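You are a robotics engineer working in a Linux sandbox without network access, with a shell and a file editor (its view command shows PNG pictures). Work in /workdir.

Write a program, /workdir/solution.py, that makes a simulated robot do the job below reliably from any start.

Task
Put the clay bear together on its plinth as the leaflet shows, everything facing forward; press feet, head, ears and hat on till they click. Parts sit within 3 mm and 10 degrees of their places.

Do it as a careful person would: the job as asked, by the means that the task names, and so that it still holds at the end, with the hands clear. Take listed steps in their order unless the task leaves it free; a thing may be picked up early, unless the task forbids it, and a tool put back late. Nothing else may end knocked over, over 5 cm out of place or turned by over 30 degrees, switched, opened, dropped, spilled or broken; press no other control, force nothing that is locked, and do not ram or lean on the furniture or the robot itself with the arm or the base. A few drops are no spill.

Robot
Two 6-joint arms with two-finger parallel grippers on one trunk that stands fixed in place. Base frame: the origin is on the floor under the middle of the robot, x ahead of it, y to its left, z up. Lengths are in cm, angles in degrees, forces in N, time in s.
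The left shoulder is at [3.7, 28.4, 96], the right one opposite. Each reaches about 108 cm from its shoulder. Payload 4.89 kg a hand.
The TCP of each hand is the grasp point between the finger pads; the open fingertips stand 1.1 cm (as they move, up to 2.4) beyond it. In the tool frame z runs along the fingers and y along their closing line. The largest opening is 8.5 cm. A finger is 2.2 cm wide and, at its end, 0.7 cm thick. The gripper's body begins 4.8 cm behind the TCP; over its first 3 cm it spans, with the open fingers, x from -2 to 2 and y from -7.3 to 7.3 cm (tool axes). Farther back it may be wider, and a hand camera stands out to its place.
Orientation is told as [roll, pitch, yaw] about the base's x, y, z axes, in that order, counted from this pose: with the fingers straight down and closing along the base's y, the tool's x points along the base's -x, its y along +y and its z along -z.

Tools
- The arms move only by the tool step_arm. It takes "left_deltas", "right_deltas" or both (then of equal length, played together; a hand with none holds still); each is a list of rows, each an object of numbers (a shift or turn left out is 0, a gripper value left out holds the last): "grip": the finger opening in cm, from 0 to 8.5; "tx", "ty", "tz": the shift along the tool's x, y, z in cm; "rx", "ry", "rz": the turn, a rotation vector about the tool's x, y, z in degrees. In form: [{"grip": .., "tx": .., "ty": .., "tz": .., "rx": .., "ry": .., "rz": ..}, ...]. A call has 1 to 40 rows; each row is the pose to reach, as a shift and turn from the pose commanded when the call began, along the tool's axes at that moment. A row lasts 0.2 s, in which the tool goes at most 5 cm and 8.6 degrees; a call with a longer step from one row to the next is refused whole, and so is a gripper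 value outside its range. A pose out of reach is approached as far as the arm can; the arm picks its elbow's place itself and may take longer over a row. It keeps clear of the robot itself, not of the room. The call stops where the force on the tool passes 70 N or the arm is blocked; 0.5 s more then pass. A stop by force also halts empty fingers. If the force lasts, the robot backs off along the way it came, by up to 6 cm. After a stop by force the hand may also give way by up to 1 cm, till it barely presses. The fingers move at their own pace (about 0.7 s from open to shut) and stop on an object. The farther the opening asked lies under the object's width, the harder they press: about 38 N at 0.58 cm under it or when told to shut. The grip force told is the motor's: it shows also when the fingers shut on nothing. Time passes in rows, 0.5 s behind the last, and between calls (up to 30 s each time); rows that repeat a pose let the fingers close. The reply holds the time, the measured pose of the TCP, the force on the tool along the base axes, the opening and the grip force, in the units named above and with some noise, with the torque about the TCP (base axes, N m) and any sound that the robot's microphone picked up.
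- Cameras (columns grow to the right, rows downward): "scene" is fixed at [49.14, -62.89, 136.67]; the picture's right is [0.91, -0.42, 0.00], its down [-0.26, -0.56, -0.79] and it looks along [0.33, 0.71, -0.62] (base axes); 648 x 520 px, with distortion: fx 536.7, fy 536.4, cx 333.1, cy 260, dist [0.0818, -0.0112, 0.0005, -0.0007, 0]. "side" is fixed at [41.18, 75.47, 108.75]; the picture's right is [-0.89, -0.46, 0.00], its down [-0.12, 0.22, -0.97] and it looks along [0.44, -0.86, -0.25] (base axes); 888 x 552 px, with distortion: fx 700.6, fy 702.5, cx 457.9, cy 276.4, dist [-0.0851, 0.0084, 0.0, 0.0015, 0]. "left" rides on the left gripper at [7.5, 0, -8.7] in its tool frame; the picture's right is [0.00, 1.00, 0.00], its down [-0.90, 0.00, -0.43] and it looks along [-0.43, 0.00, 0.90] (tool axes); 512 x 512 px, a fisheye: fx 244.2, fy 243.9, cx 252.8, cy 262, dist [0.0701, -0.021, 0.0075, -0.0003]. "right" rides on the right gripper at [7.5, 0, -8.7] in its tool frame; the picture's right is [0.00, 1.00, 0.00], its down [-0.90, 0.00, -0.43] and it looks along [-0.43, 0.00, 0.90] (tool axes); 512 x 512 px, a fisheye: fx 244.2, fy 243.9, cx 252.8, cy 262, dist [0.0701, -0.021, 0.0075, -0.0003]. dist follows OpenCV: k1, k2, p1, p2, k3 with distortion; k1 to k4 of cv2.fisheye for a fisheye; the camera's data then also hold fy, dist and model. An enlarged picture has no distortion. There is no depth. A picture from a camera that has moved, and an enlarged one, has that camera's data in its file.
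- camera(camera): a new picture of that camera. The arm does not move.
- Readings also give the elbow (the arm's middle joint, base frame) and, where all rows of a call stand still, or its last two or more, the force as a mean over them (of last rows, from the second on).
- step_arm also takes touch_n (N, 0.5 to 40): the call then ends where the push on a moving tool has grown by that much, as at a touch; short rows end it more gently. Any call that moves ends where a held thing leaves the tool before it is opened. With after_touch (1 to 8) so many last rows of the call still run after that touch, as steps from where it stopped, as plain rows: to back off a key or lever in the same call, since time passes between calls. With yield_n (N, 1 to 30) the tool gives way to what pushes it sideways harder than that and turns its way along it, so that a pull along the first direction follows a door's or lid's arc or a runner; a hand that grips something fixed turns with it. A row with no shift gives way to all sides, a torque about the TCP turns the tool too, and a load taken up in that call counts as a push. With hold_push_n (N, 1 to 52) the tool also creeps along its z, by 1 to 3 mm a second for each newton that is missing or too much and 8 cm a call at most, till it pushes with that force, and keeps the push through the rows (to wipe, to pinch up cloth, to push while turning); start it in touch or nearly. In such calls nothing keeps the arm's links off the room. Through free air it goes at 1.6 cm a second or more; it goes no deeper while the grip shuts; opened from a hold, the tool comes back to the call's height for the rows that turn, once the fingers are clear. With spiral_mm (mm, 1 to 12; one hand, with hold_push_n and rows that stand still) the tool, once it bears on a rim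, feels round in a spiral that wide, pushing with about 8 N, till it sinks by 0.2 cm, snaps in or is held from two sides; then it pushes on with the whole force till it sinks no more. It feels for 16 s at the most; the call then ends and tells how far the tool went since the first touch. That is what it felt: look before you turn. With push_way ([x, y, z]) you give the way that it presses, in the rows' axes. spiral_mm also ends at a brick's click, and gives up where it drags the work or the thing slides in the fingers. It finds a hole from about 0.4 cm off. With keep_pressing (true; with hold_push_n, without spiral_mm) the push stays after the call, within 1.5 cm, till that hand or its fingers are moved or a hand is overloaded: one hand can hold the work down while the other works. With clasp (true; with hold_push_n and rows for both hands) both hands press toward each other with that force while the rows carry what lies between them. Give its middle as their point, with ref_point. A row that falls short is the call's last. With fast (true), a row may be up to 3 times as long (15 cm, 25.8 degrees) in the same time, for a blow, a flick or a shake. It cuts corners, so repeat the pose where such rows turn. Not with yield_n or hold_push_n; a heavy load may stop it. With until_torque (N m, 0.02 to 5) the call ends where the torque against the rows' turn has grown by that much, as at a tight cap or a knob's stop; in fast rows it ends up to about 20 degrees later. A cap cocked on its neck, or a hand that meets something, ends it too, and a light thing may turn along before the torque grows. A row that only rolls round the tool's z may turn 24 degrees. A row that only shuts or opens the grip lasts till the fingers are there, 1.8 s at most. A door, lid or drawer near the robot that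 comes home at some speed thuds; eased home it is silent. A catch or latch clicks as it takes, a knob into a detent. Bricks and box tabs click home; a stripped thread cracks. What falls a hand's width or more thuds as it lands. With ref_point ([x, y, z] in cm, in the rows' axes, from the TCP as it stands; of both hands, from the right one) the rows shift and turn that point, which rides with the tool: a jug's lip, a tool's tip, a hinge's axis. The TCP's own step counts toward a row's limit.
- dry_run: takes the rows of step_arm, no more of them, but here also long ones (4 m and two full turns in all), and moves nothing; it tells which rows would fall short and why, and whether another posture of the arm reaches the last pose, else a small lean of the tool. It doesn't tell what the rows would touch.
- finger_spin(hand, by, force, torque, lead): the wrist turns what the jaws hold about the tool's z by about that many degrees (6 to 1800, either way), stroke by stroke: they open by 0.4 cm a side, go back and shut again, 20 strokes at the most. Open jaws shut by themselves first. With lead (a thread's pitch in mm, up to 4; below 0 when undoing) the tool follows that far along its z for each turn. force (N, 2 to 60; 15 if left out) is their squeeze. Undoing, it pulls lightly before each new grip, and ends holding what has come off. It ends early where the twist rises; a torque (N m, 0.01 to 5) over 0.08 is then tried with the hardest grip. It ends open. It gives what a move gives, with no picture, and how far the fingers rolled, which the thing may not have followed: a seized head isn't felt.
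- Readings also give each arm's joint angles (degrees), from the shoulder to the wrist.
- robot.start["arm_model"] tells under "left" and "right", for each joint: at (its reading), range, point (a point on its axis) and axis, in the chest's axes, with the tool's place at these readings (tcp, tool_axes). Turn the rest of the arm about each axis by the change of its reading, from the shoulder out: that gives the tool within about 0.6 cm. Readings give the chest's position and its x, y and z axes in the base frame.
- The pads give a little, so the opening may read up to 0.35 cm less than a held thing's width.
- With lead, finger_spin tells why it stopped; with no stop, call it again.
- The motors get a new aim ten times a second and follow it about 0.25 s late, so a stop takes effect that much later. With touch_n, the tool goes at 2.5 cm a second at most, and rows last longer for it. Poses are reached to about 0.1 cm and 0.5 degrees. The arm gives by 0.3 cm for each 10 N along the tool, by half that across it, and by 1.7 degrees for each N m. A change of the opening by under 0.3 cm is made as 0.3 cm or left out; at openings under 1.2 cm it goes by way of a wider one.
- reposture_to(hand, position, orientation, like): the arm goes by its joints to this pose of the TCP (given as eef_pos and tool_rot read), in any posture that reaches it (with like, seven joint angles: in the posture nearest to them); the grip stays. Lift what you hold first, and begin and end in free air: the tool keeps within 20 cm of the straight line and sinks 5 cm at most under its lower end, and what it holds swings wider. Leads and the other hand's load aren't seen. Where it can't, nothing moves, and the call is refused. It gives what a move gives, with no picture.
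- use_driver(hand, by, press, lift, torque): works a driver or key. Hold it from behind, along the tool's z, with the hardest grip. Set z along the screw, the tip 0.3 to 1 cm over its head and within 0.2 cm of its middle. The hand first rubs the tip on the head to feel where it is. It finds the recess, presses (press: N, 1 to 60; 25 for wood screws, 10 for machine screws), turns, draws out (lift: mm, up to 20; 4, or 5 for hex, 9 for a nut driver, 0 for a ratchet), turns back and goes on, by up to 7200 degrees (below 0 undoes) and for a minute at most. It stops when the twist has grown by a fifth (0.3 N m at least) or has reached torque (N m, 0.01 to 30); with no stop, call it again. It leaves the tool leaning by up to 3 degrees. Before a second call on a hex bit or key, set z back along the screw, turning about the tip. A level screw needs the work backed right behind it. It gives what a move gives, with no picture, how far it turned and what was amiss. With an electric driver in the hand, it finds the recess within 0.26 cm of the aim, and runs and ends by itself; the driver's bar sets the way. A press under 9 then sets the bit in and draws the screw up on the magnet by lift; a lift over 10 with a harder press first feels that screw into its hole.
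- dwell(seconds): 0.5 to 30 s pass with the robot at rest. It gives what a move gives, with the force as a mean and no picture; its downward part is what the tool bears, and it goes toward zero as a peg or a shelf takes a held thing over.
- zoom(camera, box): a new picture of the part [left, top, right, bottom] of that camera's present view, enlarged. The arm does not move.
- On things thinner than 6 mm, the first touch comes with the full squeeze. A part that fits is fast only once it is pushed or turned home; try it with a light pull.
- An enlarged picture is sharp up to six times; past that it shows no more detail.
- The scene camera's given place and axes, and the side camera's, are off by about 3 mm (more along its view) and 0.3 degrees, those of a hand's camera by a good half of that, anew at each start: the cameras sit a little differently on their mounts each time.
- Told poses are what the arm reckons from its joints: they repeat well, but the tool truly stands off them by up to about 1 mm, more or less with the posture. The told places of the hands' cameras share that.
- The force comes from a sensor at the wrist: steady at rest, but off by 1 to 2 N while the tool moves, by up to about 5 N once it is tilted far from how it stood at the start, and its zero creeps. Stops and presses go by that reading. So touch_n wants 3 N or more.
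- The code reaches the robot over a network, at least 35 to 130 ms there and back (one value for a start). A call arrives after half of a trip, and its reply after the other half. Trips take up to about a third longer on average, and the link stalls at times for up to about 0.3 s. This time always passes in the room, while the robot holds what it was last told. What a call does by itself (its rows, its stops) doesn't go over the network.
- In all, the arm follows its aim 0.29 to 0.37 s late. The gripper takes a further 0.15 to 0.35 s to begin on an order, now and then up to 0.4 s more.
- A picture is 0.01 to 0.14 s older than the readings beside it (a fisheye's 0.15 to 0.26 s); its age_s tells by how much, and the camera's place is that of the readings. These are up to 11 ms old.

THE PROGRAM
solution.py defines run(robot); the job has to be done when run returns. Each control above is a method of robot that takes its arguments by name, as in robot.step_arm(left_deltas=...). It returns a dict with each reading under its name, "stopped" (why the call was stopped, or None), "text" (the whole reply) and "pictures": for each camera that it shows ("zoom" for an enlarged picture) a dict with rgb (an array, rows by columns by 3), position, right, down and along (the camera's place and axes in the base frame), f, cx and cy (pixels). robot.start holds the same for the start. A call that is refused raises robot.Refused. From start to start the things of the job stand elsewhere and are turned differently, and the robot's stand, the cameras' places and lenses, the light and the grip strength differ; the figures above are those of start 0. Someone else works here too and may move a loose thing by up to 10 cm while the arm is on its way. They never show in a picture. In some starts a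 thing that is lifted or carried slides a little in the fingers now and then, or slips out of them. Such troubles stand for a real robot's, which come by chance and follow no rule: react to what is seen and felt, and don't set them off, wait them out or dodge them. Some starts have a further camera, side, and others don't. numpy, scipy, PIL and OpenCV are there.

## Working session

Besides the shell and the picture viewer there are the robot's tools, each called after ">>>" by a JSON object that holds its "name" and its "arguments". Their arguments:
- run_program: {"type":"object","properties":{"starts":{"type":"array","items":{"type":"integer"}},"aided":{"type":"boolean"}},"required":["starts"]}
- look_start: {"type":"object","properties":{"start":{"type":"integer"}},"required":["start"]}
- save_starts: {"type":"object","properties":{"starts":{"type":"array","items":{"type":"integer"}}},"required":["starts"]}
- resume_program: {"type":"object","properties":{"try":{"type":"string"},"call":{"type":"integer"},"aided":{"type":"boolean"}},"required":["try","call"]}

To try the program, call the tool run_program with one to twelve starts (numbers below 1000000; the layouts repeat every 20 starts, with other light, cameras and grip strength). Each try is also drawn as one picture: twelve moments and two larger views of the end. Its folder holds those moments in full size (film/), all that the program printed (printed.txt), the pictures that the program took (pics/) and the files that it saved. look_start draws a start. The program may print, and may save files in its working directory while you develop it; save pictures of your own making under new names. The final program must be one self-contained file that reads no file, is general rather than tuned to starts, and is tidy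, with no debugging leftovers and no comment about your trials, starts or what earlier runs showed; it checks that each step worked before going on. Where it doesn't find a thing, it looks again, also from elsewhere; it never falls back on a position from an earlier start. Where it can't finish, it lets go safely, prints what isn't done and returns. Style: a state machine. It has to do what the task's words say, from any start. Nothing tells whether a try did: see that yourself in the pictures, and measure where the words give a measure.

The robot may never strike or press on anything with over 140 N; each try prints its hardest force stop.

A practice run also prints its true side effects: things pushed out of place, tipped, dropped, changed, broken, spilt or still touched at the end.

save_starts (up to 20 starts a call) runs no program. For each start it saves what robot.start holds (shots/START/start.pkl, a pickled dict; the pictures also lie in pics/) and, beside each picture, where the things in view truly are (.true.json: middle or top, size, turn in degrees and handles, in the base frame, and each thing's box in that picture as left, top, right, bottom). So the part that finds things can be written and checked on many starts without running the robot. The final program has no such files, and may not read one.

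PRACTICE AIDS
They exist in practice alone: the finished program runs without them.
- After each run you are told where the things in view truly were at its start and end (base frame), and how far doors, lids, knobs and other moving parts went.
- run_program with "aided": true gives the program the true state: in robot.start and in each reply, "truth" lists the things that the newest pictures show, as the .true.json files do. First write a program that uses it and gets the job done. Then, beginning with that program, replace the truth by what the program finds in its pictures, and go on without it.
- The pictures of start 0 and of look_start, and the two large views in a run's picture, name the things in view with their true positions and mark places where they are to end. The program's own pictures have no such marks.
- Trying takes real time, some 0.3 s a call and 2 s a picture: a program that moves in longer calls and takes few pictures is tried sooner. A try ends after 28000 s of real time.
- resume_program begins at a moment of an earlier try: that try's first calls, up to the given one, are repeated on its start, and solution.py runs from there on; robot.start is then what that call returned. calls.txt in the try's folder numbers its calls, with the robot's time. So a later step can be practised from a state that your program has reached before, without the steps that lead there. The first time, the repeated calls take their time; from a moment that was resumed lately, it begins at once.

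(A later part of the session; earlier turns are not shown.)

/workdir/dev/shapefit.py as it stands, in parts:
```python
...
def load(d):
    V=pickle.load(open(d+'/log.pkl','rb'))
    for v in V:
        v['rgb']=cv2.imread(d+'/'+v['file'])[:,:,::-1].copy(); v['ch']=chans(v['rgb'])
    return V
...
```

>>> {"name": "run_program", "arguments": {"starts": [0,1,2,3,4,5,6,7,8,9], "aided": true}}

```text
start 0: the program crashed; ended at 10 s after 4 calls; force stops 0; side effects: none; picture: runs/007_start0/film.png
truly, at the start (base frame, cm): bear body middle [80.3, 14.4, 76.3], turned -111.0 degrees; bear arm middle [72.7, 25.0, 75.5], turned -171.0 degrees; bear arm middle [91.6, 31.2, 75.5], turned 45.0 degrees; bow collar middle [88.0, -15.6, 74.0], turned 78.0 degrees; bear foot middle [87.6, 9.9, 74.5], turned 87.0 degrees; bear foot middle [93.4, 12.0, 74.5], turned -166.0 degrees; bear head middle [75.5, -20.0, 76.1], turned -110.0 degrees; bear ear middle [70.9, -3.7, 74.2], turned 140.0 degrees; bear ear middle [66.5, -28.4, 74.2], turned 178.0 degrees; party hat middle [82.7, -25.0, 74.2], turned -67.0 degrees; heart blank middle [69.7, -47.0, 73.9], turned -90.0 degrees; round plinth middle [81.8, -4.0, 78.7], turned -90.0 degrees; bear blank middle [69.9, -55.0, 73.9], turned -90.0 degrees
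truly, at the end (base frame, cm): bear body middle [80.3, 14.4, 76.3], turned -111.0 degrees; bear arm middle [72.7, 25.0, 75.5], turned -171.0 degrees; bear arm middle [91.6, 31.2, 75.5], turned 45.0 degrees; bow collar middle [88.0, -15.6, 74.0], turned 78.0 degrees; bear foot middle [87.6, 9.9, 74.5], turned 87.0 degrees; bear foot middle [93.4, 12.0, 74.5], turned -166.0 degrees; bear head middle [75.5, -20.0, 76.1], turned -110.0 degrees; bear ear middle [70.9, -3.7, 74.2], turned 140.0 degrees; bear ear middle [66.5, -28.4, 74.2], turned 178.0 degrees; party hat middle [82.7, -25.0, 74.2], turned -67.0 degrees; heart blank middle [69.7, -47.0, 73.9], turned -90.0 degrees; bear blank middle [69.9, -55.0, 73.9], turned -90.0 degrees
Traceback (most recent call last):
  File "solution.py", line 796, in run
    p=[t for t in TR.values() if 'plinth' in t['name']][0]['centre']
      ~~~~~~~~~~~~~~~~~~~~~~~~~~~~~~~~~~~~~~~~~~~~~~~~~^^^
IndexError: list index out of range

start 1: the program crashed; ended at 9 s after 4 calls; force stops 0; side effects: none; picture: runs/007_start1/film.png
truly, at the start (base frame, cm): bear body middle [57.1, 15.8, 76.3], turned -59.0 degrees; bear arm middle [66.5, 25.9, 75.5], turned -74.0 degrees; bear arm middle [79.3, 4.1, 75.5], turned -55.0 degrees; bow collar middle [49.2, -1.3, 74.0], turned 64.0 degrees; bear foot middle [53.0, -18.7, 74.5], turned -121.0 degrees; bear foot middle [47.0, 7.3, 74.5], turned -110.0 degrees; bear head middle [73.8, -29.0, 76.1], turned -147.0 degrees; bear ear middle [67.8, 7.2, 74.2], turned -69.0 degrees; bear ear middle [65.1, -20.1, 74.2], turned 52.0 degrees; party hat middle [51.4, -9.3, 74.2], turned 150.0 degrees; heart blank middle [54.7, -47.0, 73.9], turned -90.0 degrees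; anvil pad middle [66.3, -51.0, 74.1], turned -90.0 degrees; bear blank middle [54.9, -55.0, 73.9], turned -90.0 degrees; star blank middle [55.0, -63.0, 73.9], turned -90.0 degrees; round plinth middle [66.8, -4.0, 78.7], turned -90.0 degrees; die plate middle [77.8, -62.5, 74.2], turned -90.0 degrees
truly, at the end (base frame, cm): bear body middle [57.1, 15.8, 76.3], turned -59.0 degrees; bear arm middle [66.5, 25.9, 75.5], turned -74.0 degrees; bear arm middle [79.3, 4.1, 75.5], turned -55.0 degrees; bow collar middle [49.2, -1.3, 74.0], turned 64.0 degrees; bear foot middle [53.0, -18.7, 74.5], turned -121.0 degrees; bear foot middle [47.0, 7.3, 74.5], turned -110.0 degrees; bear head middle [73.8, -29.0, 76.1], turned -147.0 degrees; bear ear middle [67.8, 7.2, 74.2], turned -69.0 degrees; bear ear middle [65.1, -20.1, 74.2], turned 52.0 degrees; party hat middle [51.4, -9.3, 74.2], turned 150.0 degrees; heart blank middle [54.7, -47.0, 73.9], turned -90.0 degrees; bear blank middle [54.9, -55.0, 73.9], turned -90.0 degrees; star blank middle [55.0, -63.0, 73.9], turned -90.0 degrees; anvil pad middle [66.3, -51.0, 74.1], turned -90.0 degrees
Traceback (most recent call last):
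  File "solution.py", line 796, in run
    p=[t for t in TR.values() if 'plinth' in t['name']][0]['centre']
      ~~~~~~~~~~~~~~~~~~~~~~~~~~~~~~~~~~~~~~~~~~~~~~~~~^^^
IndexError: list index out of range

start 2: the program crashed; ended at 9 s after 4 calls; force stops 0; side effects: none; picture: runs/007_start2/film.png
truly, at the start (base frame, cm): bear body middle [72.1, 15.3, 76.3], turned 160.0 degrees; bear arm middle [65.9, -2.0, 75.5], turned -17.0 degrees; bear arm middle [90.5, 18.8, 75.5], turned 141.0 degrees; bow collar middle [77.5, -17.8, 74.0], turned 143.0 degrees; bear foot middle [74.0, 22.9, 74.5], turned 163.0 degrees; bear foot middle [92.7, 23.7, 74.5], turned 76.0 degrees; bear head middle [66.6, -29.3, 76.1], turned -101.0 degrees; bear ear middle [70.1, -21.2, 74.2], turned -176.0 degrees; bear ear middle [63.8, 11.1, 74.2], turned -102.0 degrees; party hat middle [71.3, -9.1, 74.2], turned 12.0 degrees; heart blank middle [69.7, -42.0, 73.9], turned -90.0 degrees
truly, at the end (base frame, cm): bear body middle [72.1, 15.3, 76.3], turned 160.0 degrees; bear arm middle [65.9, -2.0, 75.5], turned -17.0 degrees; bear arm middle [90.5, 18.8, 75.5], turned 141.0 degrees; bow collar middle [77.5, -17.8, 74.0], turned 143.0 degrees; bear foot middle [74.0, 22.9, 74.5], turned 163.0 degrees; bear foot middle [92.7, 23.7, 74.5], turned 76.0 degrees; bear head middle [66.6, -29.3, 76.1], turned -101.0 degrees; bear ear middle [70.1, -21.2, 74.2], turned -176.0 degrees; bear ear middle [63.8, 11.1, 74.2], turned -102.0 degrees; party hat middle [71.3, -9.1, 74.2], turned 12.0 degrees; heart blank middle [69.7, -42.0, 73.9], turned -90.0 degrees; bear blank middle [69.9, -50.0, 73.9], turned -90.0 degrees
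Traceback (most recent call last):
  File "solution.py", line 796, in run
    p=[t for t in TR.values() if 'plinth' in t['name']][0]['centre']
      ~~~~~~~~~~~~~~~~~~~~~~~~~~~~~~~~~~~~~~~~~~~~~~~~~^^^
IndexError: list index out of range

start 3: the program ran to its end; ended at 31 s after 29 calls; force stops 0; side effects: none; picture: runs/007_start3/film.png
truly, at the start (base frame, cm): bear body middle [70.1, 16.6, 76.3], turned 144.0 degrees; bear arm middle [59.4, -9.4, 75.5], turned -162.0 degrees; bear arm middle [55.0, 28.4, 75.5], turned 172.0 degrees; bow collar middle [54.6, -26.3, 74.0], turned 36.0 degrees; bear foot middle [72.4, 35.6, 74.5], turned -178.0 degrees; bear foot middle [55.7, 18.8, 74.5], turned -174.0 degrees; bear head middle [75.2, -19.9, 76.1], turned -96.0 degrees; bear ear middle [67.9, -10.6, 74.2], turned -107.0 degrees; bear ear middle [75.9, -12.2, 74.2], turned -66.0 degrees; party hat middle [62.4, -29.8, 74.2], turned 10.0 degrees; round plinth middle [71.8, 1.0, 78.7], turned -90.0 degrees; heart blank middle [59.7, -42.0, 73.9], turned -90.0 degrees
truly, at the end (base frame, cm): bear body middle [70.1, 16.6, 76.3], turned 144.0 degrees; bear arm middle [59.4, -9.4, 75.5], turned -162.0 degrees; bear arm middle [55.0, 28.4, 75.5], turned 172.0 degrees; bow collar middle [54.6, -26.3, 74.0], turned 36.0 degrees; bear foot middle [72.4, 35.6, 74.5], turned -178.0 degrees; bear foot middle [55.7, 18.8, 74.5], turned -174.0 degrees; bear head middle [75.2, -19.9, 76.1], turned -96.0 degrees; bear ear middle [67.9, -10.6, 74.2], turned -107.0 degrees; bear ear middle [75.9, -12.2, 74.2], turned -66.0 degrees; party hat middle [62.4, -29.8, 74.2], turned 10.0 degrees; heart blank middle [59.7, -42.0, 73.9], turned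 -90.0 degrees; bear blank middle [59.9, -50.0, 73.9], turned -90.0 degrees; star blank middle [60.0, -58.0, 73.9], turned -90.0 degrees; anvil pad middle [71.3, -46.0, 74.1], turned -90.0 degrees

start 4: the program ran to its end; ended at 30 s after 29 calls; force stops 0; side effects: none; picture: runs/007_start4/film.png
truly, at the start (base frame, cm): bear body middle [78.7, 18.5, 76.3], turned -30.0 degrees; bear arm middle [59.1, 10.7, 75.5], turned 45.0 degrees; bear arm middle [54.3, 0.2, 75.5], turned -158.0 degrees; bow collar middle [68.9, -38.3, 74.0], turned 36.0 degrees; bear foot middle [65.4, 30.5, 74.5], turned 178.0 degrees; bear foot middle [69.0, 16.4, 74.5], turned -128.0 degrees; bear head middle [84.4, -0.6, 76.1], turned -79.0 degrees; bear ear middle [55.0, -22.3, 74.2], turned -169.0 degrees; bear ear middle [82.6, -17.5, 74.2], turned 62.0 degrees; party hat middle [60.8, -29.8, 74.2], turned 167.0 degrees; round plinth middle [71.8, -4.0, 78.7], turned -90.0 degrees; heart blank middle [59.7, -47.0, 73.9], turned -90.0 degrees; anvil pad middle [71.3, -51.0, 74.1], turned -90.0 degrees; bear blank middle [59.9, -55.0, 73.9], turned -90.0 degrees
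truly, at the end (base frame, cm): bear body middle [78.7, 18.5, 76.3], turned -30.0 degrees; bear arm middle [59.1, 10.7, 75.5], turned 45.0 degrees; bear arm middle [54.3, 0.2, 75.5], turned -158.0 degrees; bow collar middle [68.9, -38.3, 74.0], turned 36.0 degrees; bear foot middle [65.4, 30.5, 74.5], turned 178.0 degrees; bear foot middle [69.0, 16.4, 74.5], turned -128.0 degrees; bear head middle [84.4, -0.6, 76.1], turned -79.0 degrees; bear ear middle [55.0, -22.3, 74.2], turned -169.0 degrees; bear ear middle [82.6, -17.5, 74.2], turned 62.0 degrees; party hat middle [60.8, -29.8, 74.2], turned 167.0 degrees; heart blank middle [59.7, -47.0, 73.9], turned -90.0 degrees; bear blank middle [59.9, -55.0, 73.9], turned -90.0 degrees; star blank middle [60.0, -63.0, 73.9], turned -90.0 degrees; anvil pad middle [71.3, -51.0, 74.1], turned -90.0 degrees

start 5: the program crashed; ended at 9 s after 4 calls; force stops 0; side effects: none; picture: runs/007_start5/film.png
truly, at the start (base frame, cm): bear body middle [66.6, -1.9, 76.3], turned 119.0 degrees; bear arm middle [82.6, 32.0, 75.5], turned 74.0 degrees; bear arm middle [71.4, 14.5, 75.5], turned 28.0 degrees; bow collar middle [93.5, 15.8, 74.0], turned 8.0 degrees; bear foot middle [66.2, 27.2, 74.5], turned 11.0 degrees; bear foot middle [77.8, 20.3, 74.5], turned 31.0 degrees; bear head middle [82.3, -15.9, 76.1], turned 169.0 degrees; bear ear middle [93.2, -1.9, 74.2], turned -78.0 degrees; bear ear middle [68.0, -17.1, 74.2], turned 69.0 degrees; party hat middle [83.8, -6.1, 74.2], turned -94.0 degrees; round plinth middle [81.8, 6.0, 78.7], turned -90.0 degrees; heart blank middle [69.7, -37.0, 73.9], turned -90.0 degrees
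truly, at the end (base frame, cm): bear body middle [66.6, -1.9, 76.3], turned 119.0 degrees; bear arm middle [82.6, 32.0, 75.5], turned 74.0 degrees; bear arm middle [71.4, 14.5, 75.5], turned 28.0 degrees; bow collar middle [93.5, 15.8, 74.0], turned 8.0 degrees; bear foot middle [66.2, 27.2, 74.5], turned 11.0 degrees; bear foot middle [77.8, 20.3, 74.5], turned 31.0 degrees; bear head middle [82.3, -15.9, 76.1], turned 169.0 degrees; bear ear middle [93.2, -1.9, 74.2], turned -78.0 degrees; bear ear middle [68.0, -17.1, 74.2], turned 69.0 degrees; party hat middle [83.8, -6.1, 74.2], turned -94.0 degrees; bear blank middle [69.9, -45.0, 73.9], turned -90.0 degrees; heart blank middle [69.7, -37.0, 73.9], turned -90.0 degrees; star blank middle [70.0, -53.0, 73.9], turned -90.0 degrees
Traceback (most recent call last):
  File "solution.py", line 796, in run
    p=[t for t in TR.values() if 'plinth' in t['name']][0]['centre']
      ~~~~~~~~~~~~~~~~~~~~~~~~~~~~~~~~~~~~~~~~~~~~~~~~~^^^
IndexError: list index out of range

start 6: the program ran to its end; ended at 30 s after 29 calls; force stops 0; side effects: none; picture: runs/007_start6/film.png
truly, at the start (base frame, cm): bear body middle [72.5, 13.9, 76.3], turned 12.0 degrees; bear arm middle [63.3, 13.6, 75.5], turned -169.0 degrees; bear arm middle [83.9, 22.3, 75.5], turned 1.0 degrees; bow collar middle [77.7, -17.0, 74.0], turned -20.0 degrees; bear foot middle [67.7, 23.7, 74.5], turned -150.0 degrees; bear foot middle [59.2, -2.6, 74.5], turned -44.0 degrees; bear head middle [82.7, 9.8, 76.1], turned 72.0 degrees; bear ear middle [58.7, -7.7, 74.2], turned 93.0 degrees; bear ear middle [68.8, -22.0, 74.2], turned -61.0 degrees; party hat middle [80.1, -33.9, 74.2], turned 101.0 degrees; heart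 blank middle [64.7, -47.0, 73.9], turned -90.0 degrees; round plinth middle [76.8, -4.0, 78.7], turned -90.0 degrees; bear blank middle [64.9, -55.0, 73.9], turned -90.0 degrees; anvil pad middle [76.3, -51.0, 74.1], turned -90.0 degrees
truly, at the end (base frame, cm): bear body middle [72.5, 13.9, 76.3], turned 12.0 degrees; bear arm middle [63.3, 13.6, 75.5], turned -169.0 degrees; bear arm middle [83.9, 22.3, 75.5], turned 1.0 degrees; bow collar middle [77.7, -17.0, 74.0], turned -20.0 degrees; bear foot middle [67.7, 23.7, 74.5], turned -150.0 degrees; bear foot middle [59.2, -2.6, 74.5], turned -44.0 degrees; bear head middle [82.7, 9.8, 76.1], turned 72.0 degrees; bear ear middle [58.7, -7.7, 74.2], turned 93.0 degrees; bear ear middle [68.8, -22.0, 74.2], turned -61.0 degrees; party hat middle [80.1, -33.9, 74.2], turned 101.0 degrees; heart blank middle [64.7, -47.0, 73.9], turned -90.0 degrees; bear blank middle [64.9, -55.0, 73.9], turned -90.0 degrees

start 7: the program crashed; ended at 9 s after 4 calls; force stops 0; side effects: none; picture: runs/007_start7/film.png
truly, at the start (base frame, cm): bear body middle [69.1, 0.5, 76.3], turned 81.0 degrees; bear arm middle [93.5, 6.6, 75.5], turned 179.0 degrees; bear arm middle [74.4, 16.8, 75.5], turned 161.0 degrees; bow collar middle [74.3, 29.7, 74.0], turned -100.0 degrees; bear foot middle [85.5, 18.8, 74.5], turned 117.0 degrees; bear foot middle [84.6, 32.9, 74.5], turned 70.0 degrees; bear head middle [70.2, -10.2, 76.1], turned 138.0 degrees; bear ear middle [72.8, -27.3, 74.2], turned -81.0 degrees; bear ear middle [85.4, -3.6, 74.2], turned -22.0 degrees; party hat middle [91.7, -8.3, 74.2], turned -136.0 degrees; heart blank middle [69.7, -37.0, 73.9], turned -90.0 degrees; bear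 blank middle [69.9, -45.0, 73.9], turned -90.0 degrees
truly, at the end (base frame, cm): bear body middle [69.1, 0.5, 76.3], turned 81.0 degrees; bear arm middle [93.5, 6.6, 75.5], turned 179.0 degrees; bear arm middle [74.4, 16.8, 75.5], turned 161.0 degrees; bow collar middle [74.3, 29.7, 74.0], turned -100.0 degrees; bear foot middle [85.5, 18.8, 74.5], turned 117.0 degrees; bear foot middle [84.6, 32.9, 74.5], turned 70.0 degrees; bear head middle [70.2, -10.2, 76.1], turned 138.0 degrees; bear ear middle [72.8, -27.3, 74.2], turned -81.0 degrees; bear ear middle [85.4, -3.6, 74.2], turned -22.0 degrees; party hat middle [91.7, -8.3, 74.2], turned -136.0 degrees; bear blank middle [69.9, -45.0, 73.9], turned -90.0 degrees; heart blank middle [69.7, -37.0, 73.9], turned -90.0 degrees; star blank middle [70.0, -53.0, 73.9], turned -90.0 degrees
Traceback (most recent call last):
  File "solution.py", line 796, in run
    p=[t for t in TR.values() if 'plinth' in t['name']][0]['centre']
      ~~~~~~~~~~~~~~~~~~~~~~~~~~~~~~~~~~~~~~~~~~~~~~~~~^^^
IndexError: list index out of range

start 8: the program ran to its end; ended at 31 s after 28 calls; force stops 0; side effects: none; picture: runs/007_start8/film.png
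truly, at the start (base frame, cm): bear body middle [60.5, 6.9, 76.3], turned -96.0 degrees; bear arm middle [90.1, -0.1, 75.5], turned -69.0 degrees; bear arm middle [75.1, 6.5, 75.5], turned -14.0 degrees; bow collar middle [71.6, -42.8, 74.0], turned 18.0 degrees; bear foot middle [99.4, 15.0, 74.5], turned 159.0 degrees; bear foot middle [82.2, 9.2, 74.5], turned 11.0 degrees; bear head middle [79.5, -29.0, 76.1], turned 124.0 degrees; bear ear middle [84.0, -43.7, 74.2], turned 84.0 degrees; bear ear middle [60.5, -13.2, 74.2], turned -115.0 degrees; party hat middle [89.1, -7.3, 74.2], turned -13.0 degrees; round plinth middle [76.8, -9.0, 78.7], turned -90.0 degrees
truly, at the end (base frame, cm): bear body middle [60.5, 6.9, 76.3], turned -96.0 degrees; bear arm middle [90.1, -0.1, 75.5], turned -69.0 degrees; bear arm middle [75.1, 6.5, 75.5], turned -14.0 degrees; bow collar middle [71.6, -42.8, 74.0], turned 18.0 degrees; bear foot middle [99.4, 15.0, 74.5], turned 159.0 degrees; bear foot middle [82.2, 9.2, 74.5], turned 11.0 degrees; bear head middle [79.5, -29.0, 76.1], turned 124.0 degrees; bear ear middle [84.0, -43.7, 74.2], turned 84.0 degrees; bear ear middle [60.5, -13.2, 74.2], turned -115.0 degrees; party hat middle [89.1, -7.3, 74.2], turned -13.0 degrees; heart blank middle [64.7, -52.0, 73.9], turned -90.0 degrees; bear blank middle [64.9, -60.0, 73.9], turned -90.0 degrees

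start 9: the program ran to its end; ended at 31 s after 30 calls; force stops 0; side effects: none; picture: runs/007_start9/film.png
truly, at the start (base frame, cm): bear body middle [55.1, 21.4, 76.3], turned -153.0 degrees; bear arm middle [59.8, 33.0, 75.5], turned -49.0 degrees; bear arm middle [69.9, 23.1, 75.5], turned 143.0 degrees; bow collar middle [50.4, -20.1, 74.0], turned 131.0 degrees; bear foot middle [79.4, 17.8, 74.5], turned 75.0 degrees; bear foot middle [55.8, 5.9, 74.5], turned 24.0 degrees; bear head middle [61.5, -14.7, 76.1], turned 103.0 degrees; bear ear middle [55.1, -3.3, 74.2], turned -36.0 degrees; bear ear middle [54.1, -28.1, 74.2], turned 3.0 degrees; party hat middle [63.5, -28.6, 74.2], turned 180.0 degrees; heart blank middle [54.7, -42.0, 73.9], turned -90.0 degrees; round plinth middle [66.8, 1.0, 78.7], turned -90.0 degrees; anvil pad middle [66.3, -46.0, 74.1], turned -90.0 degrees; bear blank middle [54.9, -50.0, 73.9], turned -90.0 degrees
truly, at the end (base frame, cm): bear body middle [55.1, 21.4, 76.3], turned -153.0 degrees; bear arm middle [59.8, 33.0, 75.5], turned -49.0 degrees; bear arm middle [69.9, 23.1, 75.5], turned 143.0 degrees; bow collar middle [50.4, -20.1, 74.0], turned 131.0 degrees; bear foot middle [79.4, 17.8, 74.5], turned 75.0 degrees; bear foot middle [55.8, 5.9, 74.5], turned 24.0 degrees; bear head middle [61.5, -14.7, 76.1], turned 103.0 degrees; bear ear middle [55.1, -3.3, 74.2], turned -36.0 degrees; bear ear middle [54.1, -28.1, 74.2], turned 3.0 degrees; party hat middle [63.5, -28.6, 74.2], turned 180.0 degrees; heart blank middle [54.7, -42.0, 73.9], turned -90.0 degrees; bear blank middle [54.9, -50.0, 73.9], turned -90.0 degrees; star blank middle [55.0, -58.0, 73.9], turned -90.0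 degrees; anvil pad middle [66.3, -46.0, 74.1], turned -90.0 degrees
```

```bash
ls /workdir/runs
```

```text
002_start0
003_start0
004_start0
005_start0
006_start0
007_start0
007_start1
007_start2
007_start3
007_start4
007_start5
007_start6
007_start7
007_start8
007_start9
```

```bash
cd /workdir && ls runs/007_start8/pics | head -40 | tr '\n' ' '; python3 - <<'EOF'
import pickle,cv2,numpy as np
ims=[]
for s in (8,9):
    L,T=pickle.load(open(f'/workdir/runs/007_start{s}/data.pkl','rb'))
    ims+=[cv2.imdecode(d['rgb'],1)[:,:,::-1] for tag,side,d in L if tag!='zoom']
L,T=pickle.load(open(f'/workdir/runs/007_start8/data.pkl','rb'))
z=[cv2.imdecode(d['rgb'],1)[:,:,::-1] for tag,side,d in L if tag=='zoom']
ims+=[z[i] for i in (1,3,6,8)]
ims=[cv2.resize(i,(400,400),interpolation=cv2.INTER_AREA) for i in ims]
cv2.imwrite('view/s.png',np.vstack([np.hstack(ims[i:i+4]) for i in (0,4,8)]))
EOF
```

```text
000_left.json 000_left.png 000_right.json 000_right.png 000_scene.json 000_scene.png 000_side.json 000_side.png 002_left.json 002_left.png 005_right.json 005_right.png 008_left.json 008_left.png 009_zoom.json 009_zoom.png 010_zoom.json 010_zoom.png 011_zoom.json 011_zoom.png 012_zoom.json 012_zoom.png 013_zoom.json 013_zoom.png 014_zoom.json 014_zoom.png 015_zoom.json 015_zoom.png 016_zoom.json 016_zoom.png 017_zoom.json 017_zoom.png 021_right.json 021_right.png 022_zoom.json 022_zoom.png 023_zoom.json 023_zoom.png 024_zoom.json 024_zoom.png 
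```

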